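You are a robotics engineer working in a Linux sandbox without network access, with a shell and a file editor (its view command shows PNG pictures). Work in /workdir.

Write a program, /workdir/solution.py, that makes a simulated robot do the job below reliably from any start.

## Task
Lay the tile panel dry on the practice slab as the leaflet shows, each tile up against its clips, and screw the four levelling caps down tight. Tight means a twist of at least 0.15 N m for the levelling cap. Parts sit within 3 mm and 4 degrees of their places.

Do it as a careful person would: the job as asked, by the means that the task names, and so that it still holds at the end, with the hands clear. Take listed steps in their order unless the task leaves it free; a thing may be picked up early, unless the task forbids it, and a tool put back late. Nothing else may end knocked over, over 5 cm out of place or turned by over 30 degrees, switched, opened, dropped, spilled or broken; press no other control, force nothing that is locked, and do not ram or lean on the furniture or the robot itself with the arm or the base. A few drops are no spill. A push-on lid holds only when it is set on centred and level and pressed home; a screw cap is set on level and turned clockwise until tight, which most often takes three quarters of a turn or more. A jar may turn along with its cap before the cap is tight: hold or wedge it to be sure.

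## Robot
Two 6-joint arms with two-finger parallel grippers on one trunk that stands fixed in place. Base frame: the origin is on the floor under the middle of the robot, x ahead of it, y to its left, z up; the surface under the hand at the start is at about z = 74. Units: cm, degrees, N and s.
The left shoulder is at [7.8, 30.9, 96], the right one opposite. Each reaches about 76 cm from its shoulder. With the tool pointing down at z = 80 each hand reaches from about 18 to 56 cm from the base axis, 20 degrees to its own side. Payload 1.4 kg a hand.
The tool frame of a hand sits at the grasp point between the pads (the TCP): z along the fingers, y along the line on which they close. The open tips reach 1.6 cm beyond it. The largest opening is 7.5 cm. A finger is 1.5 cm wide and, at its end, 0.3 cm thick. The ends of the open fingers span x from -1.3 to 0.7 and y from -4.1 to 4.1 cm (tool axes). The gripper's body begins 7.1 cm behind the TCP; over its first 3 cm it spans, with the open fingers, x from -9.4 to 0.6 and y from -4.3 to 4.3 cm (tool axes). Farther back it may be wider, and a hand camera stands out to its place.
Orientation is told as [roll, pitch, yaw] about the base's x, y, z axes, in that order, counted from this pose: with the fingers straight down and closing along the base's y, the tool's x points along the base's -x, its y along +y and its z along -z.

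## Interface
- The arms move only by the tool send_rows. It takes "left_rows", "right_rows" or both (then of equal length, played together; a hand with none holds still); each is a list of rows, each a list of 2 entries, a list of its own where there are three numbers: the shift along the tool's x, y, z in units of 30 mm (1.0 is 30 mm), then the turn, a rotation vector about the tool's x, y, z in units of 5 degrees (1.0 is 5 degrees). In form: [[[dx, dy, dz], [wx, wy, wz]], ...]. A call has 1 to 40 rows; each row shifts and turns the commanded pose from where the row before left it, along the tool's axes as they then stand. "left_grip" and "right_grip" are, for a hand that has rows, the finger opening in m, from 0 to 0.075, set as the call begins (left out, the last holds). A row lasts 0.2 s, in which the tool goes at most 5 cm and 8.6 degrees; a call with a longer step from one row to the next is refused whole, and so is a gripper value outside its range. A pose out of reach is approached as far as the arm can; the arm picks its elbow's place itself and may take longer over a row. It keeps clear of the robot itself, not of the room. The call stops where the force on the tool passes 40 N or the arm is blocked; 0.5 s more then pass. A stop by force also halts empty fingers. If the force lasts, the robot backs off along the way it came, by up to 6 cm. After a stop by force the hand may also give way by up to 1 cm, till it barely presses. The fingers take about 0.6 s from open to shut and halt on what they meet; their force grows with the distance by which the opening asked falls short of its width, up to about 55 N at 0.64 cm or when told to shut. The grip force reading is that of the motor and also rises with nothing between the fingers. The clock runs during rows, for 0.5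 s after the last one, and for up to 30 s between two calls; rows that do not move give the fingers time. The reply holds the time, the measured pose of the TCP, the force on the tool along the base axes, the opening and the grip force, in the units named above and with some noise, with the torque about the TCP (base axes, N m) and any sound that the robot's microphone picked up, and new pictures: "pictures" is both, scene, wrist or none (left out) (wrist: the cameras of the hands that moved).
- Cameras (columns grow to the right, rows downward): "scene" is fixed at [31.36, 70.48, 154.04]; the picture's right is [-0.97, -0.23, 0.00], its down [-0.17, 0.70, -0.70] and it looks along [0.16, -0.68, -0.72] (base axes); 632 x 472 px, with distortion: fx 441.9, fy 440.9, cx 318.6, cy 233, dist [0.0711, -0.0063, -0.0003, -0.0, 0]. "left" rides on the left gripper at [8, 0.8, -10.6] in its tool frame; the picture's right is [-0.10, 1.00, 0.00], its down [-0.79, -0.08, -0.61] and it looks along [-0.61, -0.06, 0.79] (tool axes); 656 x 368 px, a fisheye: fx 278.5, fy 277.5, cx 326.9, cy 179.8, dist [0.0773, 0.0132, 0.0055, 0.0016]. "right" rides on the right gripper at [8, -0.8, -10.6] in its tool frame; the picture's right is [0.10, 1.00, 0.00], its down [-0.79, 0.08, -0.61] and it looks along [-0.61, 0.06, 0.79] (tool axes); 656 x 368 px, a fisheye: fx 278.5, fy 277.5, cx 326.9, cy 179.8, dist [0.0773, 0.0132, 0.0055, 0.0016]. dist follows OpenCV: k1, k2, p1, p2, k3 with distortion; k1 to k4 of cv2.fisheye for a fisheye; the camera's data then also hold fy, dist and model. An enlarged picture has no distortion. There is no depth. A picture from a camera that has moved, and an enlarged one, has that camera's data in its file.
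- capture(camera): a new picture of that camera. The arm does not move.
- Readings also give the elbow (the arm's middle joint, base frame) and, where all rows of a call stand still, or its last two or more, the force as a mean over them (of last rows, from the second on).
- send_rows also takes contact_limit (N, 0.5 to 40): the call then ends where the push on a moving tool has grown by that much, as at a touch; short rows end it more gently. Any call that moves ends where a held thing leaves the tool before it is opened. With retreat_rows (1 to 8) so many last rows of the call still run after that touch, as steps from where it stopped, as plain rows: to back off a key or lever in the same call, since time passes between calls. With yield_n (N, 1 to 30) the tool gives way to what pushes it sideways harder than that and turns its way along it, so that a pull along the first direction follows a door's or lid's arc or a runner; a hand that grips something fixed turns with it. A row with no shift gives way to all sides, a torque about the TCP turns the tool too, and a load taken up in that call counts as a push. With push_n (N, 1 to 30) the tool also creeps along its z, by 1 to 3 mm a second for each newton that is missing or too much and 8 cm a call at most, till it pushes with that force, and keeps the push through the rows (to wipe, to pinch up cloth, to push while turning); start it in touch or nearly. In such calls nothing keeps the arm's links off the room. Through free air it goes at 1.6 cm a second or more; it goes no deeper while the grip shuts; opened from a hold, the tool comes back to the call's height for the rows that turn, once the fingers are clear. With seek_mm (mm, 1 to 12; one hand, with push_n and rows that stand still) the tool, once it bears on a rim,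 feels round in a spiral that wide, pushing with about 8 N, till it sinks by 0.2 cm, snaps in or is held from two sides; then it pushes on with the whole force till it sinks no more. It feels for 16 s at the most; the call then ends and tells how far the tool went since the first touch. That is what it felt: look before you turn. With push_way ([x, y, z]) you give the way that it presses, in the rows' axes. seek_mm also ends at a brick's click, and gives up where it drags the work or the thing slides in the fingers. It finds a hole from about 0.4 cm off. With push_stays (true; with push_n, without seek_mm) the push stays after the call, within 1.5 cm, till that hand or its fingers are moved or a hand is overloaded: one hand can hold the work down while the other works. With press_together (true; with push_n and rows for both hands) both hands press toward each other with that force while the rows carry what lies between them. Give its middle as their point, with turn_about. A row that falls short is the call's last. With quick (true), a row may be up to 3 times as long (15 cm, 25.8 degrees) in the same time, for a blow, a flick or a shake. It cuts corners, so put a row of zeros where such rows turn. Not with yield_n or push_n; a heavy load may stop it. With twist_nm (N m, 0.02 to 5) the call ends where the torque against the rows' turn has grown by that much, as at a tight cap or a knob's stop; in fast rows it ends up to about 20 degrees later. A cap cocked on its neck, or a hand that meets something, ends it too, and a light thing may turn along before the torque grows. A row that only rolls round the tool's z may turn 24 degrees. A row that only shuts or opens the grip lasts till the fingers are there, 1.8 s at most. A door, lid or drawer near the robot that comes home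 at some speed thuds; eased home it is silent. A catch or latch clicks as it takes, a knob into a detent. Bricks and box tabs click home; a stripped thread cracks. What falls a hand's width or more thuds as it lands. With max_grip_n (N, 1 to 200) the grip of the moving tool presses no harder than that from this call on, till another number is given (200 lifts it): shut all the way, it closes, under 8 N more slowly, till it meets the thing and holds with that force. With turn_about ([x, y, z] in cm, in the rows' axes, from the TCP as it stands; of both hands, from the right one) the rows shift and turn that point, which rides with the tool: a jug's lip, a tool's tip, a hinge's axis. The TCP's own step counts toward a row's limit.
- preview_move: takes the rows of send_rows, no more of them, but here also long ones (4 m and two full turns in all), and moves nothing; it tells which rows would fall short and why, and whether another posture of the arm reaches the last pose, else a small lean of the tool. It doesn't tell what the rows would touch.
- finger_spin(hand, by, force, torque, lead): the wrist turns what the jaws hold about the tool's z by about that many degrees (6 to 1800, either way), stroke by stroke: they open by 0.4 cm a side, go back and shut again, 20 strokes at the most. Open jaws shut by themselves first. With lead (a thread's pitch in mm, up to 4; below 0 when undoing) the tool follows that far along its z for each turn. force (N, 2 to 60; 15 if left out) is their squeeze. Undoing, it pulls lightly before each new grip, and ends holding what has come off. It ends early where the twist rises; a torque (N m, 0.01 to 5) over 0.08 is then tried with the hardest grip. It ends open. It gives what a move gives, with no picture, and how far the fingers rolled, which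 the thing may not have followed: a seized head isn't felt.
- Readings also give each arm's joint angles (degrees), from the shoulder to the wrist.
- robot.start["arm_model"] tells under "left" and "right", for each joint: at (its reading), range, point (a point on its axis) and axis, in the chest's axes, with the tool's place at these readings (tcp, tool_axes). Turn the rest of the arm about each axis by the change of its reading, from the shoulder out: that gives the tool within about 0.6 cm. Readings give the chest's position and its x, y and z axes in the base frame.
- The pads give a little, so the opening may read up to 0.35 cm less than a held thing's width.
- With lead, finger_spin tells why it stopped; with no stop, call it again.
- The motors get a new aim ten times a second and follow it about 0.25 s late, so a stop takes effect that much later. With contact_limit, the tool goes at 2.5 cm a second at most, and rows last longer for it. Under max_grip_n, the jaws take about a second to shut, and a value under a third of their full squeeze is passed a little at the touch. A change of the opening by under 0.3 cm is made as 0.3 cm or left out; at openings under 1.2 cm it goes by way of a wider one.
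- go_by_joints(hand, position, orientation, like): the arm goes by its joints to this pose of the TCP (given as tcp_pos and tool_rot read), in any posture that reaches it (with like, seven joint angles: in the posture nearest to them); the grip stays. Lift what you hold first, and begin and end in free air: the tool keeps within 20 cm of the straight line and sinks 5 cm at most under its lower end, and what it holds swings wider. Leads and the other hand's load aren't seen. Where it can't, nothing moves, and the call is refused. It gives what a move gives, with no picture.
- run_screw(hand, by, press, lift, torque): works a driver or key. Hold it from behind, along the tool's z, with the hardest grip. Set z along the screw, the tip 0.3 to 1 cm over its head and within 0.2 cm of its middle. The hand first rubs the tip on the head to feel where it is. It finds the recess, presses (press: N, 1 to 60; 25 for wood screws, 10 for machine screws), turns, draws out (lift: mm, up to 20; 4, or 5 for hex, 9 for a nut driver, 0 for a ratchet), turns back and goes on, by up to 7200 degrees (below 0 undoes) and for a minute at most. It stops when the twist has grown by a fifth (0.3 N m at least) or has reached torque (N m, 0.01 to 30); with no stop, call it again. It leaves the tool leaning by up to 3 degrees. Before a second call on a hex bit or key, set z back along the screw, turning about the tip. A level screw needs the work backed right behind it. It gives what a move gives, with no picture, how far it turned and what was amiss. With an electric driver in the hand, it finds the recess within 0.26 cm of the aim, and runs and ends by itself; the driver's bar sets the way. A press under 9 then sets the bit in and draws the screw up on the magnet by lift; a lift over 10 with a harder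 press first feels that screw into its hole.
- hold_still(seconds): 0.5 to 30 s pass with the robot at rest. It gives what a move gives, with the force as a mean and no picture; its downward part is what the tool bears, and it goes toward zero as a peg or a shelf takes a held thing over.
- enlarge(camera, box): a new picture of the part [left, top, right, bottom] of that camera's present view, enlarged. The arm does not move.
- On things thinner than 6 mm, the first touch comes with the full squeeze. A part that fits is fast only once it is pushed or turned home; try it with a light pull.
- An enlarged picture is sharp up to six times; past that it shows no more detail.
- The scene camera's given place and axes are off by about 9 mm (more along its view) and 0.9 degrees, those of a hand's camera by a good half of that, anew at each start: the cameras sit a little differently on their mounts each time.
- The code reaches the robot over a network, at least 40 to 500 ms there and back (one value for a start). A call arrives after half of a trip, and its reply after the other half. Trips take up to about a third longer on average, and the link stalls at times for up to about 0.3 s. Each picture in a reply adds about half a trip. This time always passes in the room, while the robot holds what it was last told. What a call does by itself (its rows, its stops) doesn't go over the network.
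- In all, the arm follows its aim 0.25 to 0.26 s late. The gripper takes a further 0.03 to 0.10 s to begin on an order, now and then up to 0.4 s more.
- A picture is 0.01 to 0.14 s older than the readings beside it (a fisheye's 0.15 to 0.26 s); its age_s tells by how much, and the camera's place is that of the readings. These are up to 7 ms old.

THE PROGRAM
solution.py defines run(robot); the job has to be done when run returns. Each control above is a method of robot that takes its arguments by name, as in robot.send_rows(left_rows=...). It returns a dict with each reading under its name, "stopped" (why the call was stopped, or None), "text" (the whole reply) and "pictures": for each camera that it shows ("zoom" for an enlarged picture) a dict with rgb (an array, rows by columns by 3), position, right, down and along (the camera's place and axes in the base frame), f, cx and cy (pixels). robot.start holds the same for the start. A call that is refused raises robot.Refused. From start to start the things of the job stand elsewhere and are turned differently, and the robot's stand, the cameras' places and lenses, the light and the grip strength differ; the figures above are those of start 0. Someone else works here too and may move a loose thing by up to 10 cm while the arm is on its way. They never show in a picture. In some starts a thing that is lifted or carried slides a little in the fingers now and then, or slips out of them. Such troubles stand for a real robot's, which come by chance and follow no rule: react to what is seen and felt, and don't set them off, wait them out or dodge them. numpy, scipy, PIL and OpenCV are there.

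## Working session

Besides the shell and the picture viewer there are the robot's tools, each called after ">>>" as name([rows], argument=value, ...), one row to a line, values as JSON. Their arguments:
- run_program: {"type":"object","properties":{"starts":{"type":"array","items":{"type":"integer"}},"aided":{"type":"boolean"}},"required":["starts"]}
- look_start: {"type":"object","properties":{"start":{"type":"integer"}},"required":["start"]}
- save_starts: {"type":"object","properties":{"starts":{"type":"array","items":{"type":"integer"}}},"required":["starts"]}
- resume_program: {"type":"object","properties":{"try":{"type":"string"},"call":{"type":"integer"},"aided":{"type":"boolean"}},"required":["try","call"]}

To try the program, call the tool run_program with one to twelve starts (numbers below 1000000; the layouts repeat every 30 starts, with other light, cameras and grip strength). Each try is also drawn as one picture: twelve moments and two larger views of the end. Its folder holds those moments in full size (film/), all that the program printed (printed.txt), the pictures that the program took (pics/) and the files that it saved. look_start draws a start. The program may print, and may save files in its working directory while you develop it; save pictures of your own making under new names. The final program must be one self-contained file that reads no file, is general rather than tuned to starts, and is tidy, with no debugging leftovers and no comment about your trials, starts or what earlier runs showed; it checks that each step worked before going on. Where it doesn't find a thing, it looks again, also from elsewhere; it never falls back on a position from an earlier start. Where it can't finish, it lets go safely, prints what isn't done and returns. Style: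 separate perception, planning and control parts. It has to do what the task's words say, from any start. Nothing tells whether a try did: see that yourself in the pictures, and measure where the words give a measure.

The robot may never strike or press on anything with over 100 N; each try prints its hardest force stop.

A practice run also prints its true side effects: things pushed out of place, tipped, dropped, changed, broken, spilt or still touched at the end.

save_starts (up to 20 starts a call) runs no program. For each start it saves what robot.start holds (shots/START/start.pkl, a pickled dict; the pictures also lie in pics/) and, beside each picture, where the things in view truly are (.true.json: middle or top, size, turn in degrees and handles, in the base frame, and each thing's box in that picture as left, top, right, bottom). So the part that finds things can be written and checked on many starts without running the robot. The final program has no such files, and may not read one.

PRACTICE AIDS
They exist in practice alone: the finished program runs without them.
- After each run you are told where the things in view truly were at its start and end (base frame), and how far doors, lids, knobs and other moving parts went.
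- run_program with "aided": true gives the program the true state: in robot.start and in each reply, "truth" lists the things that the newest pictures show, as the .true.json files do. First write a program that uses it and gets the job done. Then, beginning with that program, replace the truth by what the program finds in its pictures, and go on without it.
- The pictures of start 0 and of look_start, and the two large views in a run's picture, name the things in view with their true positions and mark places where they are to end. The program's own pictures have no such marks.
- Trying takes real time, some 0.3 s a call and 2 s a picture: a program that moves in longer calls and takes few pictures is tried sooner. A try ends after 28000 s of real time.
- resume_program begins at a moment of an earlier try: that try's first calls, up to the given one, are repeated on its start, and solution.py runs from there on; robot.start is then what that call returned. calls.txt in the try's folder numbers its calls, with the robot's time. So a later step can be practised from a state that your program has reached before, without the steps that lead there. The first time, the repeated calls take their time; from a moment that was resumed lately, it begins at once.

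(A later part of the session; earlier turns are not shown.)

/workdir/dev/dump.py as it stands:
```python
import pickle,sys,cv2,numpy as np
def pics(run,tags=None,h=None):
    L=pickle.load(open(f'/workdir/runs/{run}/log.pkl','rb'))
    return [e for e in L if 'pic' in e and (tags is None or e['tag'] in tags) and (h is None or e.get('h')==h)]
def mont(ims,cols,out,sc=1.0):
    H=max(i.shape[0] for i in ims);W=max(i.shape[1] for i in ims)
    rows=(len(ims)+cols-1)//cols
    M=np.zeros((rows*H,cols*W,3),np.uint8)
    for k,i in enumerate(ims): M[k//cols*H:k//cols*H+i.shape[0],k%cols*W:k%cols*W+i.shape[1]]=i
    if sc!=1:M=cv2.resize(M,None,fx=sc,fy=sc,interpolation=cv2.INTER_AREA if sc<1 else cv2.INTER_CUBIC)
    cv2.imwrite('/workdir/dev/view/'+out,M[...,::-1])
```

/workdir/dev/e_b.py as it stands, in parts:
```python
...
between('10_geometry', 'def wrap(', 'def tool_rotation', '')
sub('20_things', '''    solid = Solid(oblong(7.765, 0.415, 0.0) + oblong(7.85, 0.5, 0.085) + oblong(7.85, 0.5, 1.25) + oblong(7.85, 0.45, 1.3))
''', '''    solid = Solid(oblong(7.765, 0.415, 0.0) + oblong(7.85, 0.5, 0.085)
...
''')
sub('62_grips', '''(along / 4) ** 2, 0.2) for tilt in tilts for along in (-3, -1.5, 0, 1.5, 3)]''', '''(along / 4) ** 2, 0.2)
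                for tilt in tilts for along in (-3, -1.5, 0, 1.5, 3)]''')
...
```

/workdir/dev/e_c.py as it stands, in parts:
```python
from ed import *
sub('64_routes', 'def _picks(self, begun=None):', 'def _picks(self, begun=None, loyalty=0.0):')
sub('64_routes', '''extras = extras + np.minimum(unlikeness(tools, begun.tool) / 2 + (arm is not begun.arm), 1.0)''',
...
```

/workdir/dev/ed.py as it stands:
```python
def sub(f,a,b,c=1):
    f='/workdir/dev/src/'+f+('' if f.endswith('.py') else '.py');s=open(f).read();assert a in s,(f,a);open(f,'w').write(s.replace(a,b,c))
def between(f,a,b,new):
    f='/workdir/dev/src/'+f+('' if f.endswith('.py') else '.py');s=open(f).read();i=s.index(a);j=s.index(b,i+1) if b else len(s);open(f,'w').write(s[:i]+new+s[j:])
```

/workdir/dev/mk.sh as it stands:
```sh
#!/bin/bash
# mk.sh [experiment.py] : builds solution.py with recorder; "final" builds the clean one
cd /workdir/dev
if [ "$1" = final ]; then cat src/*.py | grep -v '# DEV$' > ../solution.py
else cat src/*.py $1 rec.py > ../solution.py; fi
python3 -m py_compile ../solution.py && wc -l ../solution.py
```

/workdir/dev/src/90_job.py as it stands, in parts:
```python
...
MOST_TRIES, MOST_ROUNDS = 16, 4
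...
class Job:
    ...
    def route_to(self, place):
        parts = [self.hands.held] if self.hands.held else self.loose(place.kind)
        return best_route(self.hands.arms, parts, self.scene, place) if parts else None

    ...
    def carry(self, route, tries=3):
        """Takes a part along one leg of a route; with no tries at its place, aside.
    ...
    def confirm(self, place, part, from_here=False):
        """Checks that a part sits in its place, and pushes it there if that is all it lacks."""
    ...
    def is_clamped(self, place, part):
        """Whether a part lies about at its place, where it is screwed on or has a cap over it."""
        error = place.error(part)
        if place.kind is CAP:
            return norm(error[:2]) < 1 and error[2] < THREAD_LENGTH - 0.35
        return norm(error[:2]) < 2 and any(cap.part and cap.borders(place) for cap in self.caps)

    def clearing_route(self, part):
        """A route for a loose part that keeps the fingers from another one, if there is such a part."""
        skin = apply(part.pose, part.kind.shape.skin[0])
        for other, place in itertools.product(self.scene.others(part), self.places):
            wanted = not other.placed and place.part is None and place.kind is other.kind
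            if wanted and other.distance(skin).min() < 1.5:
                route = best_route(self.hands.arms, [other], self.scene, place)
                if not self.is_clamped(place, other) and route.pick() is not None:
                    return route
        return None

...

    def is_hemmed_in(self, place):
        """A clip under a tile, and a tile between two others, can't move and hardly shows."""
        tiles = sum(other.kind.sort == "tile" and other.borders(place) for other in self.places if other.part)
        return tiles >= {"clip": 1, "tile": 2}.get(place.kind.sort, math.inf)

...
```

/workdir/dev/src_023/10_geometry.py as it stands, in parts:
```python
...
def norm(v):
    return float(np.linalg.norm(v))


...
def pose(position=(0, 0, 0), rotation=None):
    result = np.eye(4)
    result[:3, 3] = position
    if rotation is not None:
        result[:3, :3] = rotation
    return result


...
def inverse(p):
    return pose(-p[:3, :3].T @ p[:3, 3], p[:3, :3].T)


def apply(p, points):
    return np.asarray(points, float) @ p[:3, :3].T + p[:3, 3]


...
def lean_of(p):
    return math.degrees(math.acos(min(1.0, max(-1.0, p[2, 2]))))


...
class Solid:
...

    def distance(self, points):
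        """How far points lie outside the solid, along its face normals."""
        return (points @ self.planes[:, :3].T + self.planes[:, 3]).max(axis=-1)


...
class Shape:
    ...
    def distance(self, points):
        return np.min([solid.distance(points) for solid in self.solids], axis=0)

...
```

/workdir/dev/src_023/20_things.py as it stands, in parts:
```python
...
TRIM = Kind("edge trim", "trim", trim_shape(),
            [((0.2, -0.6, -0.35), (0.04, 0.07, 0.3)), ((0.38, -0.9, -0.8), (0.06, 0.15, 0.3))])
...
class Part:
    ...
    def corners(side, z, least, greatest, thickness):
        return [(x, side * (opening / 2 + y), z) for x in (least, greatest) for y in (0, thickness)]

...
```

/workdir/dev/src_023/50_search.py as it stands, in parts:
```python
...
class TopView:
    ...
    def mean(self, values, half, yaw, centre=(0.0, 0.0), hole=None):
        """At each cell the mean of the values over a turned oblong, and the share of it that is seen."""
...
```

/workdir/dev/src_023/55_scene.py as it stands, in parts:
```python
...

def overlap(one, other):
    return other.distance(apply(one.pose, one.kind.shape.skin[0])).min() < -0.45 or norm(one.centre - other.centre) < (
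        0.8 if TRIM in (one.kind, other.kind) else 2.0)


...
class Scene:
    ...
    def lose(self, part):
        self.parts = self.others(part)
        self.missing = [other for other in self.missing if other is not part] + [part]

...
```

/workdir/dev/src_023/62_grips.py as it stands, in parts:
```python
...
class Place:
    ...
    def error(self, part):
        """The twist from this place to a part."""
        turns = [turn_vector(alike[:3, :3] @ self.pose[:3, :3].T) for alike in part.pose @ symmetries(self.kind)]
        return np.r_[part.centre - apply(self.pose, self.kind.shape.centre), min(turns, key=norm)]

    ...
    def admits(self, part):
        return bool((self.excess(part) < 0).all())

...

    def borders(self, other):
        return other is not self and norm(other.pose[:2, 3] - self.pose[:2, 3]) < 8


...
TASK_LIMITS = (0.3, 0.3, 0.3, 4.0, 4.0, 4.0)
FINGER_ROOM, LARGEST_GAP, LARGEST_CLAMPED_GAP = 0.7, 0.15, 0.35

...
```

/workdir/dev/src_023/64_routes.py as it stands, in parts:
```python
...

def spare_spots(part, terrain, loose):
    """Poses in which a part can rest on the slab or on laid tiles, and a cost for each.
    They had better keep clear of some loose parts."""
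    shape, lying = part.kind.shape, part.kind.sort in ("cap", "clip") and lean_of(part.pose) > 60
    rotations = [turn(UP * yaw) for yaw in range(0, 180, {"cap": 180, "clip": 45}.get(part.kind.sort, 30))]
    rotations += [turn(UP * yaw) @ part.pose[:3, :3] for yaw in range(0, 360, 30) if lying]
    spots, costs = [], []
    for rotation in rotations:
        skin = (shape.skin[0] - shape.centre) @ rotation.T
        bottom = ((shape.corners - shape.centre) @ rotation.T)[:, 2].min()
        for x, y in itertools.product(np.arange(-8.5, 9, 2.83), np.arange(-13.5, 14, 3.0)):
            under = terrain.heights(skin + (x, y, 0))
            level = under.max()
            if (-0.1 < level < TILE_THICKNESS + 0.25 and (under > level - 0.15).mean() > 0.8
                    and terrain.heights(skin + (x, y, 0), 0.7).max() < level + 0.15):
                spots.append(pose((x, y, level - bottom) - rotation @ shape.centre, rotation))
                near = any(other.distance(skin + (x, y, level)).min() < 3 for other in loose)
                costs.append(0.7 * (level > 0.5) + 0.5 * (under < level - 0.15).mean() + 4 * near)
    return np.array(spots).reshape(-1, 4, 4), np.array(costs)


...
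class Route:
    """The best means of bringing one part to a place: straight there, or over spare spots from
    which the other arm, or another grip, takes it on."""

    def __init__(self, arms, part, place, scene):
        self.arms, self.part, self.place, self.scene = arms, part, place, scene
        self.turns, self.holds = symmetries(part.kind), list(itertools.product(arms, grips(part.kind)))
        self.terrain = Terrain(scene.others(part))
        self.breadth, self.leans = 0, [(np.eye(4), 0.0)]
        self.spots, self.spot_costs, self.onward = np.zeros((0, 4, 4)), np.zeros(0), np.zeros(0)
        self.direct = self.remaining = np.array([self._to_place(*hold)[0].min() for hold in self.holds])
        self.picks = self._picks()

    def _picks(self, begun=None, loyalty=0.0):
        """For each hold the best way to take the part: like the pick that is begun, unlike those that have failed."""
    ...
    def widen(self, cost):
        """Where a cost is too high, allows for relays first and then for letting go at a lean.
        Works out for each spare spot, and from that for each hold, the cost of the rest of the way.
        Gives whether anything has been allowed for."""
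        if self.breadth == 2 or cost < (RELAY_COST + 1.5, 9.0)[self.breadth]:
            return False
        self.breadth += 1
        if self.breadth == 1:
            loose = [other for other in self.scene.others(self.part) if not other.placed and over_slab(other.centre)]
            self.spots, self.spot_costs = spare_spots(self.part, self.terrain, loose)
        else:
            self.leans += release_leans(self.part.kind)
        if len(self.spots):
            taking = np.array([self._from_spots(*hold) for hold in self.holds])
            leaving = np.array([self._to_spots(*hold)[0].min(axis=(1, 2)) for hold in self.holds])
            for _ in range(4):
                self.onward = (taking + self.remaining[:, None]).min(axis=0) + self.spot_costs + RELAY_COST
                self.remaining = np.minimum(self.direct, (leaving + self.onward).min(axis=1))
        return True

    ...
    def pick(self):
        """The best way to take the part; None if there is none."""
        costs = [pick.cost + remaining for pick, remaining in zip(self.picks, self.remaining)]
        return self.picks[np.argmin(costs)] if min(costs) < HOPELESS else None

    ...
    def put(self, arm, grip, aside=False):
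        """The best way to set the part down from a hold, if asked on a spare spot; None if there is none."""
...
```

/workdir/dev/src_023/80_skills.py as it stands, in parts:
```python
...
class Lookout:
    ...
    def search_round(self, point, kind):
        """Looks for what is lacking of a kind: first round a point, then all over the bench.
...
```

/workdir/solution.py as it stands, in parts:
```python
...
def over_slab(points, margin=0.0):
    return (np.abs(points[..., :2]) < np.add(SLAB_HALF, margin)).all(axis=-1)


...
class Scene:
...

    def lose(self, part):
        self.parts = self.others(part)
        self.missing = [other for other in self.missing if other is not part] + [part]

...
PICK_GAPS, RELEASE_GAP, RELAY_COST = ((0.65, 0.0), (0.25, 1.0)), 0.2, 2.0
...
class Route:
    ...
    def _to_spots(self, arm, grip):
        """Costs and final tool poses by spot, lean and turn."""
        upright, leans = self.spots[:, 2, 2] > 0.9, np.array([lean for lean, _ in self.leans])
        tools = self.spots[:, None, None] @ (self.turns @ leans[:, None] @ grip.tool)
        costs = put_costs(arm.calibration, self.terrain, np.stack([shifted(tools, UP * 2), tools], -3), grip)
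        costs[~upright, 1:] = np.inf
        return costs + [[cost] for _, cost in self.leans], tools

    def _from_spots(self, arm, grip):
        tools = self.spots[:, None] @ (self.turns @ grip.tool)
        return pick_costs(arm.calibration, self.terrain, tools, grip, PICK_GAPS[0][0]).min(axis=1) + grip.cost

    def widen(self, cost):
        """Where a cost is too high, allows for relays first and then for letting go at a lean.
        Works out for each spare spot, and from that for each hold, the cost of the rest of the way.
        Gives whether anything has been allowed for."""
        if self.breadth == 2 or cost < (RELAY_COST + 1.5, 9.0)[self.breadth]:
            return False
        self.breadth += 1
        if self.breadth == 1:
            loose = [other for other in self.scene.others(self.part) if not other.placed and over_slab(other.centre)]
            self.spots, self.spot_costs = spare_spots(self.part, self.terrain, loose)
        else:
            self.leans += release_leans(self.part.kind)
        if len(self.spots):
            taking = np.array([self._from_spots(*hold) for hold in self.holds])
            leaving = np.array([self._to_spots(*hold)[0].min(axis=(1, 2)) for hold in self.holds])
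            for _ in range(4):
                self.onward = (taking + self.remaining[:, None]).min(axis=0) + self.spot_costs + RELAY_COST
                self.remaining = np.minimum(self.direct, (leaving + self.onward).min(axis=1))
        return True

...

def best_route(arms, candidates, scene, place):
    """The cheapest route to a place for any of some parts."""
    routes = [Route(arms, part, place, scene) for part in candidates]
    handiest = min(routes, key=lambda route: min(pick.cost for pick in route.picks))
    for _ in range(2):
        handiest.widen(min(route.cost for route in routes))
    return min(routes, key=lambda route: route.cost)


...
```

View /tmp/mz.png

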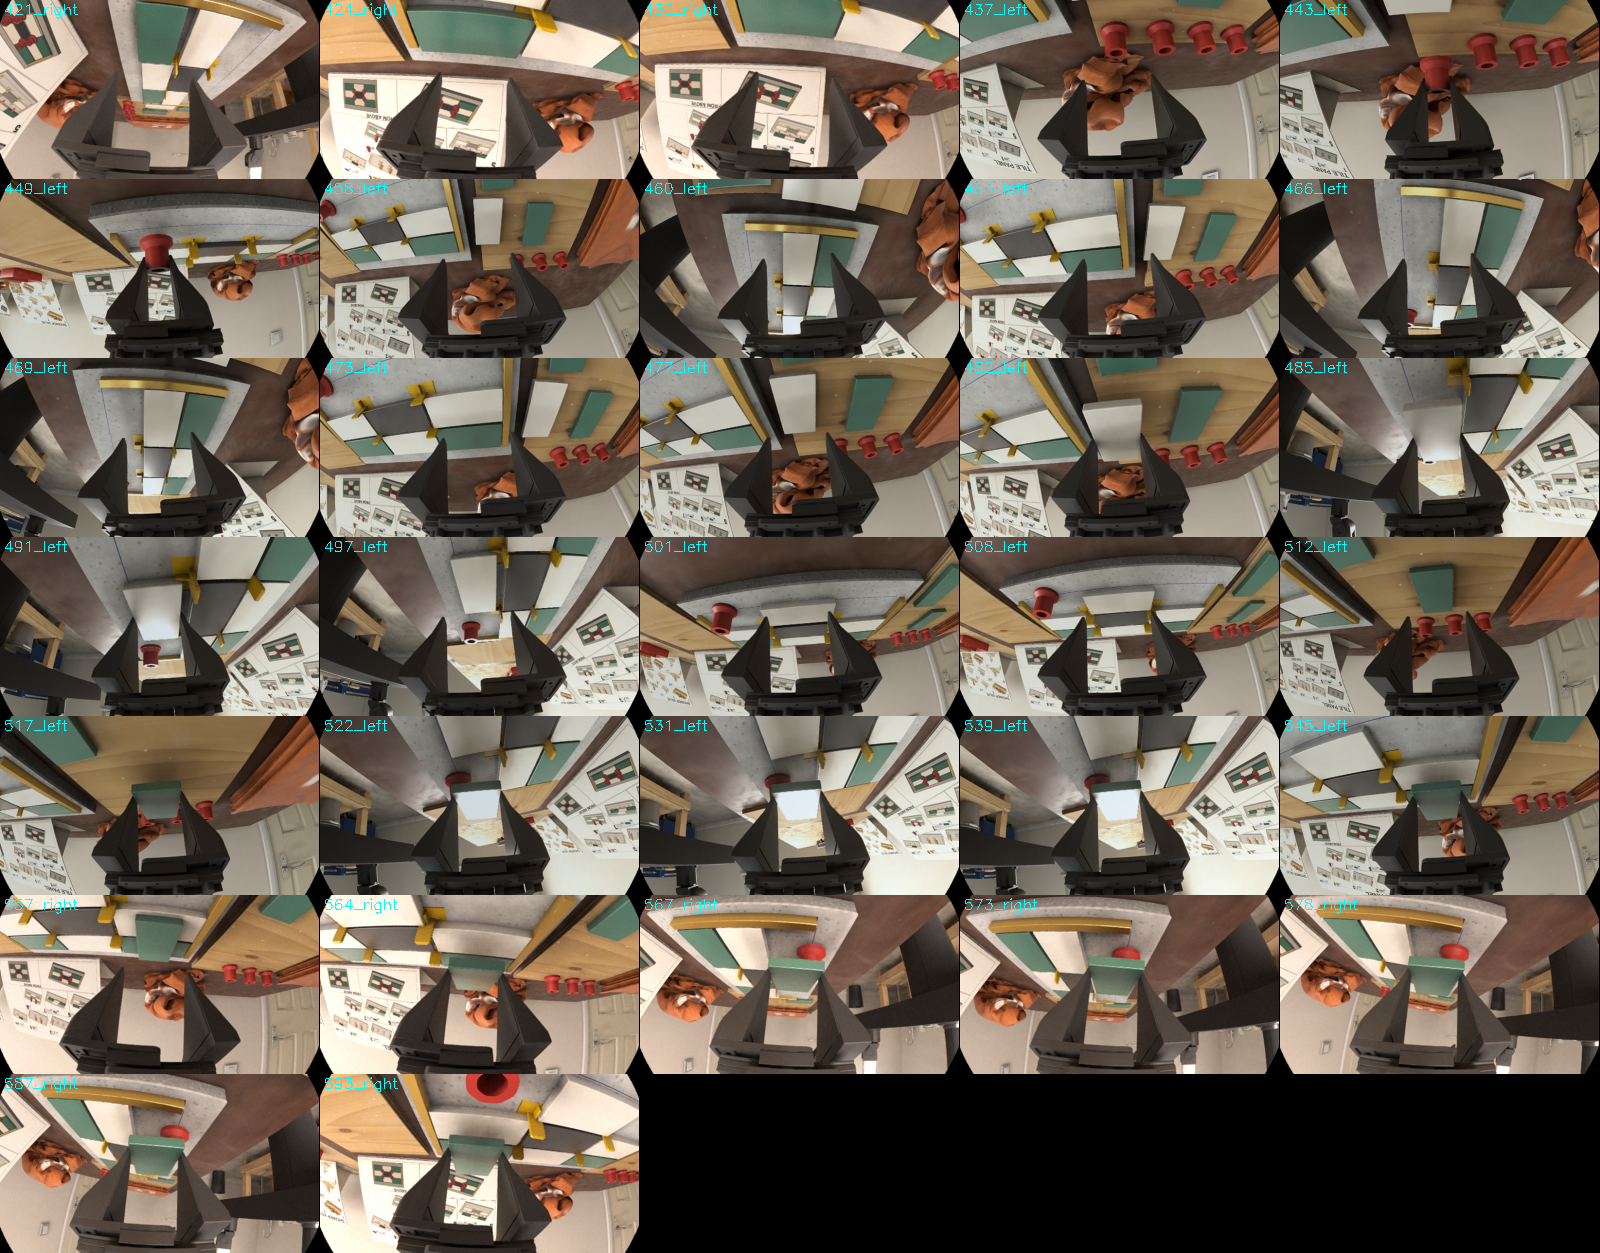

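```bash
cd /workdir/dev; ls exp; cat mock.py; cat ed.py; cat src/66_pushes.py
```

```text
e1.py
e10.py
e2.py
e3.py
e4.py
e5.py
e6.py
e7.py
e8.py
e9.py
# logic test: ideal robot, fake vision, injected faults.  python3 mock.py START FAULTRATE [v]
exec(open('/workdir/dev/lib.py').read());exec(open('/workdir/dev/truth.py').read())
import random,io,traceback,collections
def desc(T):return ''
class R_:
    n=0
    def note(s,**k):pass
    def checkpoint(s,j):pass
REC=R_()
Lag.lead=lambda s,*a:np.zeros(6);Lag.learn=lambda s,*a:None
Arm.give=lambda s,*a:np.zeros(6)
PL=[p for st in leaflet_steps() for p in st]
class Mock:
    class Refused(Exception):pass
    def __init__(s,start,f):
        s.f=f;s.S=slab_at(start);s.P=true_parts(start);s.t=0;s.cnt=collections.Counter()
        while sum(p.kind is CAP for p in s.P)<4:s.P.append(Part(CAP,flat_pose((12,41-6*sum(p.kind is CAP for p in s.P),-1))))
        s.st=pickle.load(open(f'/workdir/shots/{start%30}/start.pkl','rb'))
        s.L={h:Linkage(1 if h=='left' else -1,s.st['chest position']) for h in('left','right')}
        s.T={h:read_pose(s.st,h) for h in s.L};s.w={h:7.5 for h in s.L};s.held={h:None for h in s.L}
        s.start=dict(s.st,**s.reply())
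        s.start['pictures']=s.st['pictures']
    def work(s,h):return shifted(s.T[h],-s.S)
    def reply(s,stopped=None):
        r=dict(stopped=stopped,text='',pictures={'left':None,'right':None})
        for h in s.L:
            T=s.T[h];r[h+'_tcp_pos']=T[:3,3].copy();r[h+'_tool_rot']=Rotation.from_matrix(T[:3,:3]@FINGERS_DOWN).as_euler('xyz',degrees=True)
            r[h+'_joint angles']=np.insert(s.L[h].joints(T),2,0);r[h+'_grip_width']=s.w[h];r[h+'_contact_force']=r[h+'_moment']=[0,0,0]
        return r
    def luck(s,p,name):
        x=random.random()<p*s.f;s.cnt[name]+=x;return x
    def drop(s,h,wild=False):
        p=s.held[h][0];s.held[h]=None
        for pl in PL:
            if pl.kind is p.kind and not wild:
                e=pl.error(p)
                if norm(e[:2])<1.0 and e[2]<1.6:
                    p.pose=flat_pose(pl.pose[:3,3]+(UP*max(e[2],0) if p.kind is CAP else 0)+(pl.outward*e[0]*pl.outward[0] if pl.outward is not None else 0))
                    if s.luck(.15,'misseat') and not getattr(p,'spun',0)>100:p.pose=shifted(p.pose,(.0,.5,.2))
                    return
        c=p.centre+(np.r_[np.random.randn(2)*2,0] if wild else 0)
        z=Terrain([q for q in s.P if q is not p]).heights(c[None])[0]
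        p.pose=flat_pose((*c[:2],min(z,1.0)),yaw_of(p.pose))
    def send_rows(s,**k):
        h='left' if 'left_rows' in k else 'right';rows=k[h+'_rows'];REC.n+=1;s.t+=.2*len(rows)+.9
        assert 1<=len(rows)<=40
        if s.luck(.002,'refused'):raise s.Refused('mock')
        g=k.get(h+'_grip')
        if g is not None:
            assert 0<=g<=.075;g*=100
            if s.held[h] and g>s.w[h]:s.drop(h)
            if not s.held[h]:
                s.w[h]=g;W=s.work(h);mid=apply(W,(0,0,.8))
                p=min(s.P,key=lambda p:p.distance(mid[None])[0])
                if g==0 and p.distance(mid[None])[0]<.5 and not s.luck(.08,'miss'):
                    pts=apply(inverse(W)@p.pose,p.kind.shape.skin[0]);pts=pts[(abs(pts[:,0])<1.2)&(pts[:,2]<1.4)&(pts[:,2]>-1)]
                    s.w[h]=np.ptp(pts[:,1])-.1 if len(pts) else 0;s.held[h]=(p,inverse(W)@p.pose)
        for d,w in rows:
            assert norm(d)*3<=5.0 and norm(w)*5<=8.6
            if norm(d)>.01 and s.luck(.0006,'force'):return s.reply('the force passed 40 N')
            s.T[h]=s.T[h]@pose(np.array(d)*3,turn(np.array(w)*5))
            if s.held[h]:
                p,rel=s.held[h]
                if 'twist_nm' in k and p.kind is CAP:
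                    dy=-(s.T[h][:3,:3]@np.array(w)*5)[2];p.pose=shifted(p.pose,-UP*dy/360*.3);p.spun=getattr(p,'spun',0)+dy
                    tq=(1.0-p.pose[2,3])*1200*.02
                    if tq>k['twist_nm'] and dy>0:return s.reply('the torque has grown')
                elif getattr(p,'spun',0)==0 or 'twist_nm' not in k and p.kind is not CAP:p.pose=s.work(h)@rel
                else:p.pose=s.work(h)@rel
                if 'twist_nm' not in k and s.luck(.001,'slip'):
                    s.drop(h,True);s.w[h]=0;return s.reply('the held thing left')
        if s.luck(.004,'nudge'):
            p=random.choice(s.P)
            if not over_slab(p.centre):
                q=Part(p.kind,shifted(p.pose,np.r_[np.random.randn(2)*3,0]))
                if not over_slab(q.centre,6) and (abs(q.centre[:2])<(18,50)).all() and all(o is p or o.distance(apply(q.pose,q.kind.shape.skin[0])).min()>.5 for o in s.P):p.pose=q.pose
        return s.reply()
    def go_by_joints(s,hand,position,orientation,like):
        REC.n+=1;s.t+=1.5
        if s.luck(.05,'refused2'):raise s.Refused('mock')
        s.T[hand]=pose(position,Rotation.from_euler('xyz',orientation,degrees=True).as_matrix()@FINGERS_DOWN);return s.reply()
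def fs(e,*a):
    e.calibration.state[:]=0;e.calibration.base=pose(-M.S);e.knows_slab=not M.luck(.2,'noslab')
Eye.find_slab=fs;Eye.learn_from_slab=lambda e,*a:not M.luck(.03,'unanch');Eye.learn_from_fingers=lambda e,l:True;Eye.last=None
Eye.look=lambda e,p,j,sl,o:(setattr(e,'joints',j),setattr(e,'slack',sl),e._update(Look([],None,None,o)))[-1]
Arm.enlarge=lambda *a:None
def inview(p,look):
    c=look.in_camera(p.centre);return norm(c)<45 and unit(c)[2]>.65
def update(sc,look,sought=None):
    for p in list(sc.parts):
        if not p.placed and inview(p,look):
            q=min((q for q in M.P if q.kind is p.kind),key=lambda q:norm(q.centre-p.centre))
            if norm(q.centre-p.centre)<1:p.pose=q.pose.copy()
            else:sc.lose(p)
    for q in M.P:
        if q.kind in sc.lacking() and inview(q,look) and not any(p.kind is q.kind and norm(p.centre-q.centre)<1.7 for p in sc.parts):
            sc.parts.append(Part(q.kind,q.pose.copy(),spread_of(.05,.5),.9))
Scene.update=update
def refine(sc,p,guess,level,looks):
    q=min((q for q in M.P if q.kind is p.kind),key=lambda q:norm(q.pose[:3,3]-guess[:3,3]))
    if norm(q.centre-apply(guess,p.kind.shape.centre))>1.5:return []
    p.pose,p.spread=q.pose.copy(),spread_of(.03,.2);return [.9]*len(looks)
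Scene.refine=refine;Scene.is_gone=lambda *a:True
def find_in_hand(kind,guess,look,others):
    for h in M.held:
        if M.held[h]:
            p=M.held[h][0];return min(p.pose@symmetries(kind),key=lambda T:norm(T-guess)),False
    return None,False
_push=Hands.push
def push(h,pu,d):
    _push(h,pu,d);c=apply(pu.tool,(0,0,1))+pu.direction*3
    p=min(M.P,key=lambda p:norm(p.centre-c))
    if not M.luck(.2,'badpush'):p.pose=shifted(p.pose,pu.direction*d)
Hands.push=push
_screw=Hands.screw
def screw(h,st,ht):
    r=_screw(h,st,ht)
    if M.luck(.2,'drag'):
        p=min((p for p in M.P if p.kind.sort=='tile' and abs(p.centre[0])>3),key=lambda p:norm(p.centre-st.foot));p.pose=shifted(p.pose,X_AXIS*np.sign(p.centre[0])*.4)
    return r
Hands.screw=screw
st=int(sys.argv[1]);random.seed(st);np.random.seed(st);M=Mock(st,float(sys.argv[2]));t0=time.time();buf=io.StringIO()
try:
    with contextlib.redirect_stdout(sys.stdout if len(sys.argv)>3 else buf):run(M)
except Exception:traceback.print_exc()
open(f'/tmp/mock{st}.txt','w').write(buf.getvalue())
bad=[pl.name for pl in PL if not any(q.kind is pl.kind and pl.admits(q) for q in M.P)]
print(st,'calls',REC.n,'robot s %.0f cpu %.0f'%(M.t,time.time()-t0),dict(+M.cnt),'BAD',bad,'caps',[round((1-p.pose[2,3])*24,2) for p in M.P if p.kind is CAP],buf.getvalue()[-200:].split('\n')[-2:])
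def sub(f,a,b,c=1):
    f='/workdir/dev/src/'+f+('' if f.endswith('.py') else '.py');s=open(f).read();assert a in s,(f,a);open(f,'w').write(s.replace(a,b,c))
def between(f,a,b,new):
    f='/workdir/dev/src/'+f+('' if f.endswith('.py') else '.py');s=open(f).read();i=s.index(a);j=s.index(b,i+1) if b else len(s);open(f,'w').write(s[:i]+new+s[j:])


# =============================================================================
# Planning: pushing a part along with both fingertips
# =============================================================================

PUSH_RUN_UP = 0.5


@dataclass
class Push:
    """tool: the pose at which the fingers just touch the part."""
    arm: object
    tool: np.ndarray
    direction: np.ndarray
    opening: float
    cost: float


def plan_push(arms, terrain, point, direction, opening, heights):
    """Fingers side by side behind a point of a part's side, which reaches over these heights."""
    sections = np.array(FINGER_SECTIONS[::-1]).T
    zs = np.arange(FINGER_TIP, -2.0, -0.05)
    profile = np.concatenate([np.c_[np.interp(zs, sections[0], xs), 0 * zs, zs] for xs in sections[1:3]])
    yaw, pushes = math.degrees(math.atan2(direction[1], direction[0])), []
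    for arm, about, tilt in itertools.product(arms, (0, 180), (-15, 0, 10, 20, 27, 34, 40, 46, 49, 52)):
        rotation = tool_rotation(yaw + about, tilt)
        points = profile @ rotation.T
        lift = heights[0] - points[:, 2].min()
        front = (points[points[:, 2] + lift < heights[1]] @ direction).max()
        tool = pose((*(point - direction * front)[:2], lift), rotation)
        start = shifted(tool, -direction * PUSH_RUN_UP)
        overhang = max(tilt if about else 42 - tilt, 0)
        cost = (strain(arm.calibration, np.array([start, shifted(start, UP * 3), shifted(tool, direction * 1.5)])).max()
                + terrain.crowding(start[None], opening, opening)[0] + (overhang / 35) ** 2 + max(tilt - 25, 0) / 40)
        pushes.append(Push(arm, tool, direction, opening, cost))
    best = min(pushes, key=lambda push: push.cost)
    return best if best.cost < HOPELESS else None


# =============================================================================
# Planning: turning a cap, stroke by stroke
# =============================================================================

STROKE_STEP, LONGEST_STROKE = 10, 180
CAP_GRIP_HEIGHT = 2.4


@dataclass
class Stroke:
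    """A clockwise turn by an angle about the upright axis through a cap's foot.
    tool is the pose at which it begins for a cap that is right down."""
    arm: object
    foot: np.ndarray
    tool: np.ndarray
    angle: float
    opening: float
    cost: float

    @property
    def grip_point(self):
        return apply(inverse(self.tool), self.foot + UP * CAP_GRIP_HEIGHT)

    def height_of(self, cap):
        return float(np.clip(cap.pose[2, 3] - self.foot[2], 0, THREAD_LENGTH))

    def at(self, angle, height):
        """The tool's pose for a cap at that height; the fingertips stay clear of its flange."""
        return shifted(turned_about(self.tool, -UP * angle, self.foot), UP * max(height, 0.2))

    def angle_of(self, tool):
        return self.angle / 2 - twist_between(self.at(self.angle / 2, 0.0), tool)[5]

    def arc(self, start, end, height, pitch=0.0):
        angles = np.linspace(start, end, 2 + int(abs(end - start) / STROKE_STEP))[1:]
        return [self.at(angle, height - pitch * (angle - start) / 360) for angle in angles]


def plan_stroke(arms, parts, foot):
    """The stroke that is longest without straining the arm or crowding the hand."""
    terrain = Terrain([part for part in parts if norm(part.centre[:2] - foot[:2]) > 1])
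    turns, strokes = np.array([flat_pose(foot, yaw) for yaw in range(200, -201, -STROKE_STEP)]), []
    for arm, tilt, gap in itertools.product(arms, (0, 10, 17, 24, 31, 38, 46, 52), (0.55, 0.35)):
        grip = pinch(0, tilt, (0, 0, CAP_GRIP_HEIGHT), 2.6)
        tools, opening = turns @ grip.tool, grip.opening(gap)
        hovers = shifted(tools, UP * (THREAD_LENGTH + 3))
        costs = np.maximum(strain(arm.calibration, tools), strain(arm.calibration, hovers))
        costs += terrain.crowding(tools, grip.width, opening) + tilt / 100 + 0.55 - gap
        for steps in range(3, LONGEST_STROKE // STROKE_STEP + 1):
            worst = np.lib.stride_tricks.sliding_window_view(costs, steps + 1).max(axis=1)
            cost = worst.min() + 16 / steps
            strokes.append(Stroke(arm, foot, tools[worst.argmin()], steps * STROKE_STEP, opening, cost))
    best = min(strokes, key=lambda stroke: stroke.cost)
    return best if best.cost < HOPELESS else None
```

```bash
cd /workdir/dev; cat > /tmp/e1.py <<'E'
from ed import *
sub('62_grips','''    def borders(self, other):
''','''    def is_blocked_at(self, points):
        """Whether something that reaches to these points leaves too little room to bring a part here."""
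        room = self.kind.shape.corners.max(axis=0)[:2] + ROOM_ROUND_PLACE
        inside = (np.abs(apply(inverse(self.pose), points)[:, :2]) < room).all(axis=1)
        return bool((inside & (points[:, 2] > 0.2)).any())

    def borders(self, other):
''')
sub('62_grips','FINGER_ROOM, LARGEST_GAP, LARGEST_CLAMPED_GAP = 0.7, 0.15, 0.35','FINGER_ROOM, ROOM_ROUND_PLACE, LARGEST_GAP, LARGEST_CLAMPED_GAP = 0.7, 1.4, 0.15, 0.35')
sub('64_routes','''def spare_spots(part, terrain, loose):
    """Poses in which a part can rest on the slab or on laid tiles, and a cost for each.
    They had better keep clear of some loose parts."""''','''def spare_spots(part, terrain, loose, needed):
    """Poses in which a part can rest on the slab or on laid tiles, and a cost for each.
    They had better keep clear of some loose parts and of some places, above all of the first one."""''')
sub('64_routes','''                near = any(other.distance(skin + (x, y, level)).min() < 3 for other in loose)
                costs.append(0.7 * (level > 0.5) + 0.5 * (under < level - 0.15).mean() + 4 * near)
''','''                points = skin + spots[-1][:3, 3] + rotation @ shape.centre
                near = any(other.distance(points).min() < 3 for other in loose)
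                blocked = [place.is_blocked_at(points) for place in needed]
                costs.append(0.7 * (level > 0.5) + 0.5 * (under < level - 0.15).mean() + 4 * near
                             + 8 * any(blocked[:1]) + 2 * any(blocked))
''')
sub('64_routes','''    which the other arm, or another grip, takes it on."""

    def __init__(self, arms, part, place, scene):
        self.arms, self.part, self.place, self.scene = arms, part, place, scene
''','''    which the other arm, or another grip, takes it on. needed are places to be served in between."""

    def __init__(self, arms, part, place, scene, needed=()):
        self.arms, self.part, self.place, self.scene, self.needed = arms, part, place, scene, needed
''')
sub('64_routes','spare_spots(self.part, self.terrain, loose)','spare_spots(self.part, self.terrain, loose, self.needed)')
E
PYTHONPATH=. python3 /tmp/e1.py; cat lib.py truth.py | head -60
```

```text
import sys;sys.path.insert(0,"/workdir/dev")
import glob,pickle,time,sys,os
for f in sorted(glob.glob('/workdir/dev/src/*.py')): exec(compile(open(f).read(),f,'exec'))
np.set_printoptions(precision=2,suppress=True,linewidth=170)
from dump import mont
def draw(im,kind,placed,look,view,others=(),col=(0,255,255),sc=1):
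    vis=visible_edges(kind.shape,placed,look,others);t=Trace(kind,placed,look,view,vis,2)
    if t.count:
        for p,o in zip(t.pixels,t.outline):cv2.circle(im,tuple(int(round(((x+.5)*sc-.5)*8)) for x in p),8,col if o else (255,0,255),-1,cv2.LINE_AA,3)
def img(view,sc=1):
    im=np.clip(view.image*175,0,255).astype(np.uint8)
    return cv2.resize(im,None,fx=sc,fy=sc,interpolation=cv2.INTER_CUBIC) if sc!=1 else im.copy()
def drawres(im,kind,placed,look,view,others=(),sc=1):
    vis=visible_edges(kind.shape,placed,look,others);t=Trace(kind,placed,look,view,vis,3)
    if not t.count:return
    o,st=t.matches(np.zeros(t.count),2.2);noise=np.hypot(0.35,0.015*np.linalg.norm(t.gain,axis=1))
    for p,oo,s,n,ol in zip(t.pixels,o,st,noise,t.outline):
        col=((0,255,0) if ol else (0,200,255)) if abs(oo)<2.2*n and s>0.12 else (255,0,0) if s>0.12 else (255,0,255)
        cv2.circle(im,tuple(int(round(((x+.5)*sc-.5)*8)) for x in p),9,col,-1,cv2.LINE_AA,3)
def records(run):
    d=run if run.startswith('/') else '/workdir/runs/'+run;out=[];n=0
    with open(d+'/rec.pkl','rb') as f:
        while True:
            try:e=pickle.load(f)
            except EOFError:break
            if e[0] not in('note','refused'):
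                if e[0]!='start':n+=1
                e[2]['_n']=n;e[2]['_d']=d
            out.append(e)
    files={k:iter(sorted(glob.glob(f'{d}/pics/*_{k}.png'),key=lambda f:int(os.path.basename(f).split('_')[0]))) for k in('left','right','scene','zoom')}
    for e in out:
        if e[0] not in('note','refused'):
            for k,p in e[2]['pictures'].items():p['file']=next(files[k],None)
    return out
def with_rgb(r):
    r=dict(r);r['pictures']={k:dict(p,rgb=cv2.imread(p['file'])[...,::-1].copy()) for k,p in r['pictures'].items()};return r
class End(BaseException):pass
class Replay:
    class Refused(Exception):pass
    def __init__(s,run,stop=None):
        s.L=[e for e in records(run) if e[0]!='note'];s.start=with_rgb(s.L[0][2]);s.i=0;s.n=0;s.stop=stop
    def note(s,**kw):pass
    def __getattr__(s,name):
        def g(**kw):
            s.i+=1
            if s.i>=len(s.L) or (s.stop and s.n>=s.stop):raise End('end')
            e=s.L[s.i]
            if e[0]=='refused':raise s.Refused(e[2])
            if e[0]!=name:raise End(f'diverged at {s.n+1}: {name} vs {e[0]}')
            s.n+=1;return with_rgb(e[2])
        return g
import json
KN={'black brick tile':BLACK,'white brick tile':WHITE,'green brick tile':GREEN,'levelling clip':CLIP,'edge trim':TRIM,'levelling cap':CAP}
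def things(s):return json.load(open(glob.glob(f'/workdir/shots/{s%30}/pics/*scene.true.json')[0]))['things']
def slab_at(s):
    c=[t for t in things(s) if 'cap' in t['name']][0]['centre'];return np.array([c[0]-12,c[1]-41,76.2])
def true_parts(s):
    S=slab_at(s);o=[]
    for t in things(s):
        k=KN[t['name']];h={'tile':1.0,'clip':3.2,'trim':1.3,'cap':3.4}[k.sort]
```

```bash
cd /workdir/dev; cat > /tmp/e2.py <<'E'
from ed import *
sub('64_routes','points = skin + spots[-1][:3, 3] + rotation @ shape.centre','points = skin + (x, y, level - bottom)')
sub('20_things','''    def distance(self, points):
        return self.kind.shape.distance(apply(inverse(self.pose), points))
''','''    @property
    def skin(self):
        return apply(self.pose, self.kind.shape.skin[0])

    def distance(self, points):
        return self.kind.shape.distance(apply(inverse(self.pose), points))
''')
sub('55_scene','other.distance(apply(one.pose, one.kind.shape.skin[0])).min() < -0.45 or norm(one.centre - other.centre) < (\n        0.8 if TRIM in (one.kind, other.kind) else 2.0)','other.distance(one.skin).min() < -0.45 or norm(one.centre - other.centre) < least_apart')
sub('55_scene','def overlap(one, other):\n','def overlap(one, other):\n    least_apart = 0.8 if TRIM in (one.kind, other.kind) else 2.0\n')
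between('90_job','    def clearing_route(self, part):','    def is_hemmed_in','''    def put_aside(self, parts, place):
        """Carries the first of some loose parts that can be taken to a spare spot, clear of a place and of the
        others that are filled before its own. Gives whether there is such a part."""
        open_places = [other for other in self.places if other.part is None]
        for part in parts:
            own = [other for other in open_places if other.kind is part.kind]
            if own and not any(self.is_clamped(other, part) for other in own):
                needed = [place] + open_places[:open_places.index(own[0])]
                route = Route(self.hands.arms, part, own[0], self.scene, needed)
                if part is self.hands.held or route.pick_to_clear() is not None:
                    print(f"#{REC.n} put aside", part.kind.name, part.centre, "for", place.name)  # DEV
                    self.carry(route, 0)
                    return True
        return False

    def clear(self, place, part):
        """Moves a loose part away that would keep another one from a place. Gives whether there is one to move."""
        others = [other for other in self.scene.others(part) if not other.placed]
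        return self.put_aside([other for other in others if place.is_blocked_at(other.skin)], place)

    def get_at(self, place, part):
        """Deals with a part that can't be taken: looks at it again or, every other time, clears the way to it."""
        print(f"#{REC.n} no pick for", place.name, part.centre, lean_of(part.pose), part.credit)  # DEV
        near = [other for other in self.scene.others(part) if not other.placed and other.distance(part.skin).min() < 1.5]
        if place.tries % 2 == 0 and not self.is_clamped(place, part) and self.put_aside(near, place):
            return
        if norm(place.error(part)[:3]) > 2:
            self.scene.lose(part)
        elif place.rejections < 4:
            self.confirm(place, part)
        else:
            place.part, place.faulty, part.placed = part, True, True

    def serve(self, place):
        """One try at a place."""
        held = self.hands.held
        if held is not None and held.kind is not place.kind:
            self.put_aside([held], place)
        elif (route := self.route_to(place)) is None:
            print(f"#{REC.n} no part for", place.name)  # DEV
            if not self.hands.search_round(place.pose[:3, 3], place.kind):
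                place.tries += MOST_TRIES // 3
        elif held is None and place.admits(route.part):
            self.confirm(place, route.part)
        elif held is None and self.clear(place, route.part):
            return
        elif held is None and (self.is_clamped(place, route.part) or route.pick() is None):
            self.get_at(place, route.part)
        elif (put := self.carry(route)) is not None and put.is_final:
            self.confirm(place, route.part, True)

''')
E
PYTHONPATH=. python3 /tmp/e2.py; grep -n "skin\[0\]" src/*.py
```

```text
src/20_things.py:119:        return apply(self.pose, self.kind.shape.skin[0])
src/55_scene.py:121:    points = apply(part.pose, np.r_[part.kind.shape.skin[0], part.kind.shape.corners])
src/64_routes.py:49:        skin = (shape.skin[0] - shape.centre) @ rotation.T
src/82_hands.py:197:        drop = Terrain(self.scene.others(part)).gaps(hanging[None], part.kind.shape.skin[0], (0.0,))[0][0]
```

```bash
cd /workdir/dev; cat > /tmp/e3.py <<'E'
from ed import *
sub('64_routes','''    which the other arm, or another grip, takes it on. needed are places to be served in between."""

    def __init__(self, arms, part, place, scene, needed=()):
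''','''    which the other arm, or another grip, takes it on. needed are places to be kept clear."""

    def __init__(self, arms, part, place, scene, needed=()):
''')
sub('64_routes','''    def widen(self, cost):
        """Where a cost is too high, allows for relays first and then for letting go at a lean.
        Works out for each spare spot, and from that for each hold, the cost of the rest of the way.
        Gives whether anything has been allowed for."""''','''    def _reckon(self, taking, leaving):
        """Works out for each spare spot, and from that for each hold, the cost of the rest of the way."""
        for _ in range(4):
            self.onward = (taking + self.remaining[:, None]).min(axis=0) + self.spot_costs + RELAY_COST
            self.remaining = np.minimum(self.direct, (leaving + self.onward).min(axis=1))

    def widen(self, cost):
        """Where a cost is too high, allows for relays first and then for letting go at a lean.
        Gives whether anything has been allowed for."""''')
between('64_routes','            taking = np.array([self._from_spots','        return True\n\n    @property','''            self._reckon(np.array([self._from_spots(*hold) for hold in self.holds]),
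                         np.array([self._to_spots(*hold)[0].min(axis=(1, 2)) for hold in self.holds]))
''')
sub('64_routes','''def best_route(''','''class Siding(Route):
    """A route that only takes a part out of the way, to a spare spot from which it can be taken again."""

    def __init__(self, arms, part, place, scene, needed):
        super().__init__(arms, part, place, scene, needed)
        for _ in range(2):
            self.widen(self.cost)

    def _to_place(self, arm, grip):
        costs, tools = super()._to_place(arm, grip)
        return costs + np.inf, tools

    def _reckon(self, taking, leaving):
        self.onward = taking.min(axis=0) + self.spot_costs
        self.remaining = (leaving + self.onward).min(axis=1)


def best_route(''')
sub('90_job','route = Route(self.hands.arms, part, own[0], self.scene, needed)','route = Siding(self.hands.arms, part, own[0], self.scene, needed)')
sub('90_job','route.pick_to_clear()','route.pick()')
sub('90_job','''        near = [other for other in self.scene.others(part) if not other.placed and other.distance(part.skin).min() < 1.5]
''','''        near = [other for other in self.scene.loose_but(part) if other.distance(part.skin).min() < 1.5]
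''')
sub('90_job','''        others = [other for other in self.scene.others(part) if not other.placed]
        return self.put_aside([other for other in others if place.is_blocked_at(other.skin)], place)
''','''        return self.put_aside([other for other in self.scene.loose_but(part) if place.is_blocked_at(other.skin)], place)
''')
sub('55_scene','''    def lose(self, part):''','''    def loose_but(self, part):
        return [other for other in self.others(part) if not other.placed]

    def lose(self, part):''')
sub('64_routes','[other for other in self.scene.others(self.part) if not other.placed and over_slab(other.centre)]','[other for other in self.scene.loose_but(self.part) if over_slab(other.centre)]')
E
PYTHONPATH=. python3 /tmp/e3.py; ./mk.sh final; python3 lint.py ../solution.py; head -40 exp/e10.py; head -30 exp/e9.py
```

```text
2873 ../solution.py
look 2866 print("Not done: " + "; ".join(faults) + "." if faults else "The panel is laid and its caps are tigh
Counter({100: 149, 110: 89, 120: 9})
import pickle,traceback
def last_ck(run):
    ck=None
    with open(f'/workdir/runs/{run}/rec.pkl','rb') as f:
        while True:
            try:e=pickle.load(f)
            except EOFError:return ck
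            if e[0]=='note' and e[1].get('tag')=='ck':ck=e[1]
_take0=Arm._take
def _take1(self,reply):
    t=[l for l in reply.get('text','').split('\n') if any(w in l.lower() for w in('sound','heard','crack','click'))]
    if t:print('SOUND',t)
    self.truth=reply.get('truth') or getattr(self,'truth',None);return _take0(self,reply)
Arm._take=_take1
def truth(arm,foot=(47.7,9.2)):
    T=arm.truth['things'] if isinstance(arm.truth,dict) else arm.truth or []
    return ' '.join(f"{t['name'][:1] if 'tile' in t['name'] else t['name'][-4:]}{t['centre']}{t['yaw']:.0f}/{t['tilt']}" for t in T if math.dist(t['centre'][:2],foot)<(6.5 if 'tile' in t['name'] else 2)).replace(', ',',')
def run(robot):
    import os
    for variant in range(5):
        try:os.mkdir(f'/tmp/variant{variant}');break
        except FileExistsError:pass
    print('variant',variant)
    ck=last_ck('012_start24');job=REC.restore(ck);hands=job.hands
    place=job.steps[-2][0];foot=place.pose[:3,3]
    for a in hands.arms:a.cancel_drift(0)
    part=min(job.loose(CAP),key=lambda p:norm(p.centre[:2]-(12,41)))
    for _ in range(2):
        put=job.carry(best_route(hands.arms,[part],job.scene.parts,place))
        if put and put.is_final:break
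    hands.inspect(place,part,True);print(truth(hands.busy[0]))
    stroke=plan_stroke(hands.arms,Terrain([p for p in job.scene.parts if norm(p.centre[:2]-foot[:2])>1]),foot)
    arm=stroke.arm;point=apply(inverse(stroke.tools[0]),foot+UP*2.4);height=1.2
    hands.travel(arm,backed_off(shifted(stroke.tools[0],UP*height),3),stroke.opening);hands.look(arm);arm.glide([shifted(stroke.tools[0],UP*height)],.7)
    send=arm.send;take_aim=arm.take_aim
    def state(tag,goal):print(f'#{REC.n} {tag} Mz {arm.moment[2]:.2f} F{arm.force} w{arm.opening}',twist_between(goal,arm.tool))
    def pic():arm.send([arm.command],pictures='wrist');print('      ',truth(arm))
    for k in range(12):
        heights=np.maximum(np.linspace(height,height-.15,len(stroke.tools)),0.2);height-=.15
        tools=shifted(stroke.tools,np.outer(heights,UP))
import pickle,traceback
def last_ck(run):
    ck=None
    with open(f'/workdir/runs/{run}/rec.pkl','rb') as f:
        while True:
            try:e=pickle.load(f)
            except EOFError:return ck
            if e[0]=='note' and e[1].get('tag')=='ck':ck=e[1]
_take0=Arm._take
def _take1(self,reply):
    t=[l for l in reply.get('text','').split('\n') if any(w in l.lower() for w in('sound','heard','crack','click'))]
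    if t:print('SOUND',t)
    self.truth=reply.get('truth') or getattr(self,'truth',None);return _take0(self,reply)
Arm._take=_take1
def truth(arm):
    T=arm.truth['things'] if isinstance(arm.truth,dict) else arm.truth or []
    return [(t['centre'],t['yaw'],t['tilt']) for t in T if 'cap' in t['name']]
def run(robot):
    global TIGHT_TWIST
    ck=last_ck('012_start24');job=REC.restore(ck);hands=job.hands
    place=job.steps[-2][0];foot=place.pose[:3,3]
    for a in hands.arms:a.cancel_drift(0)
    part=min(job.loose(CAP),key=lambda p:norm(p.centre[:2]-(12,41)))
    for _ in range(2):
        put=job.carry(best_route(hands.arms,[part],job.scene.parts,place))
        if put and put.is_final:break
    hands.inspect(place,part,True);print(truth(hands.busy[0]))
    stroke=plan_stroke(hands.arms,Terrain([p for p in job.scene.parts if norm(p.centre[:2]-foot[:2])>1]),foot)
    print(stroke.arm.hand,stroke.angle,desc(stroke.tools[0]))
    print('tight',hands.screw(stroke,foot,place.error(part)[2]))
```

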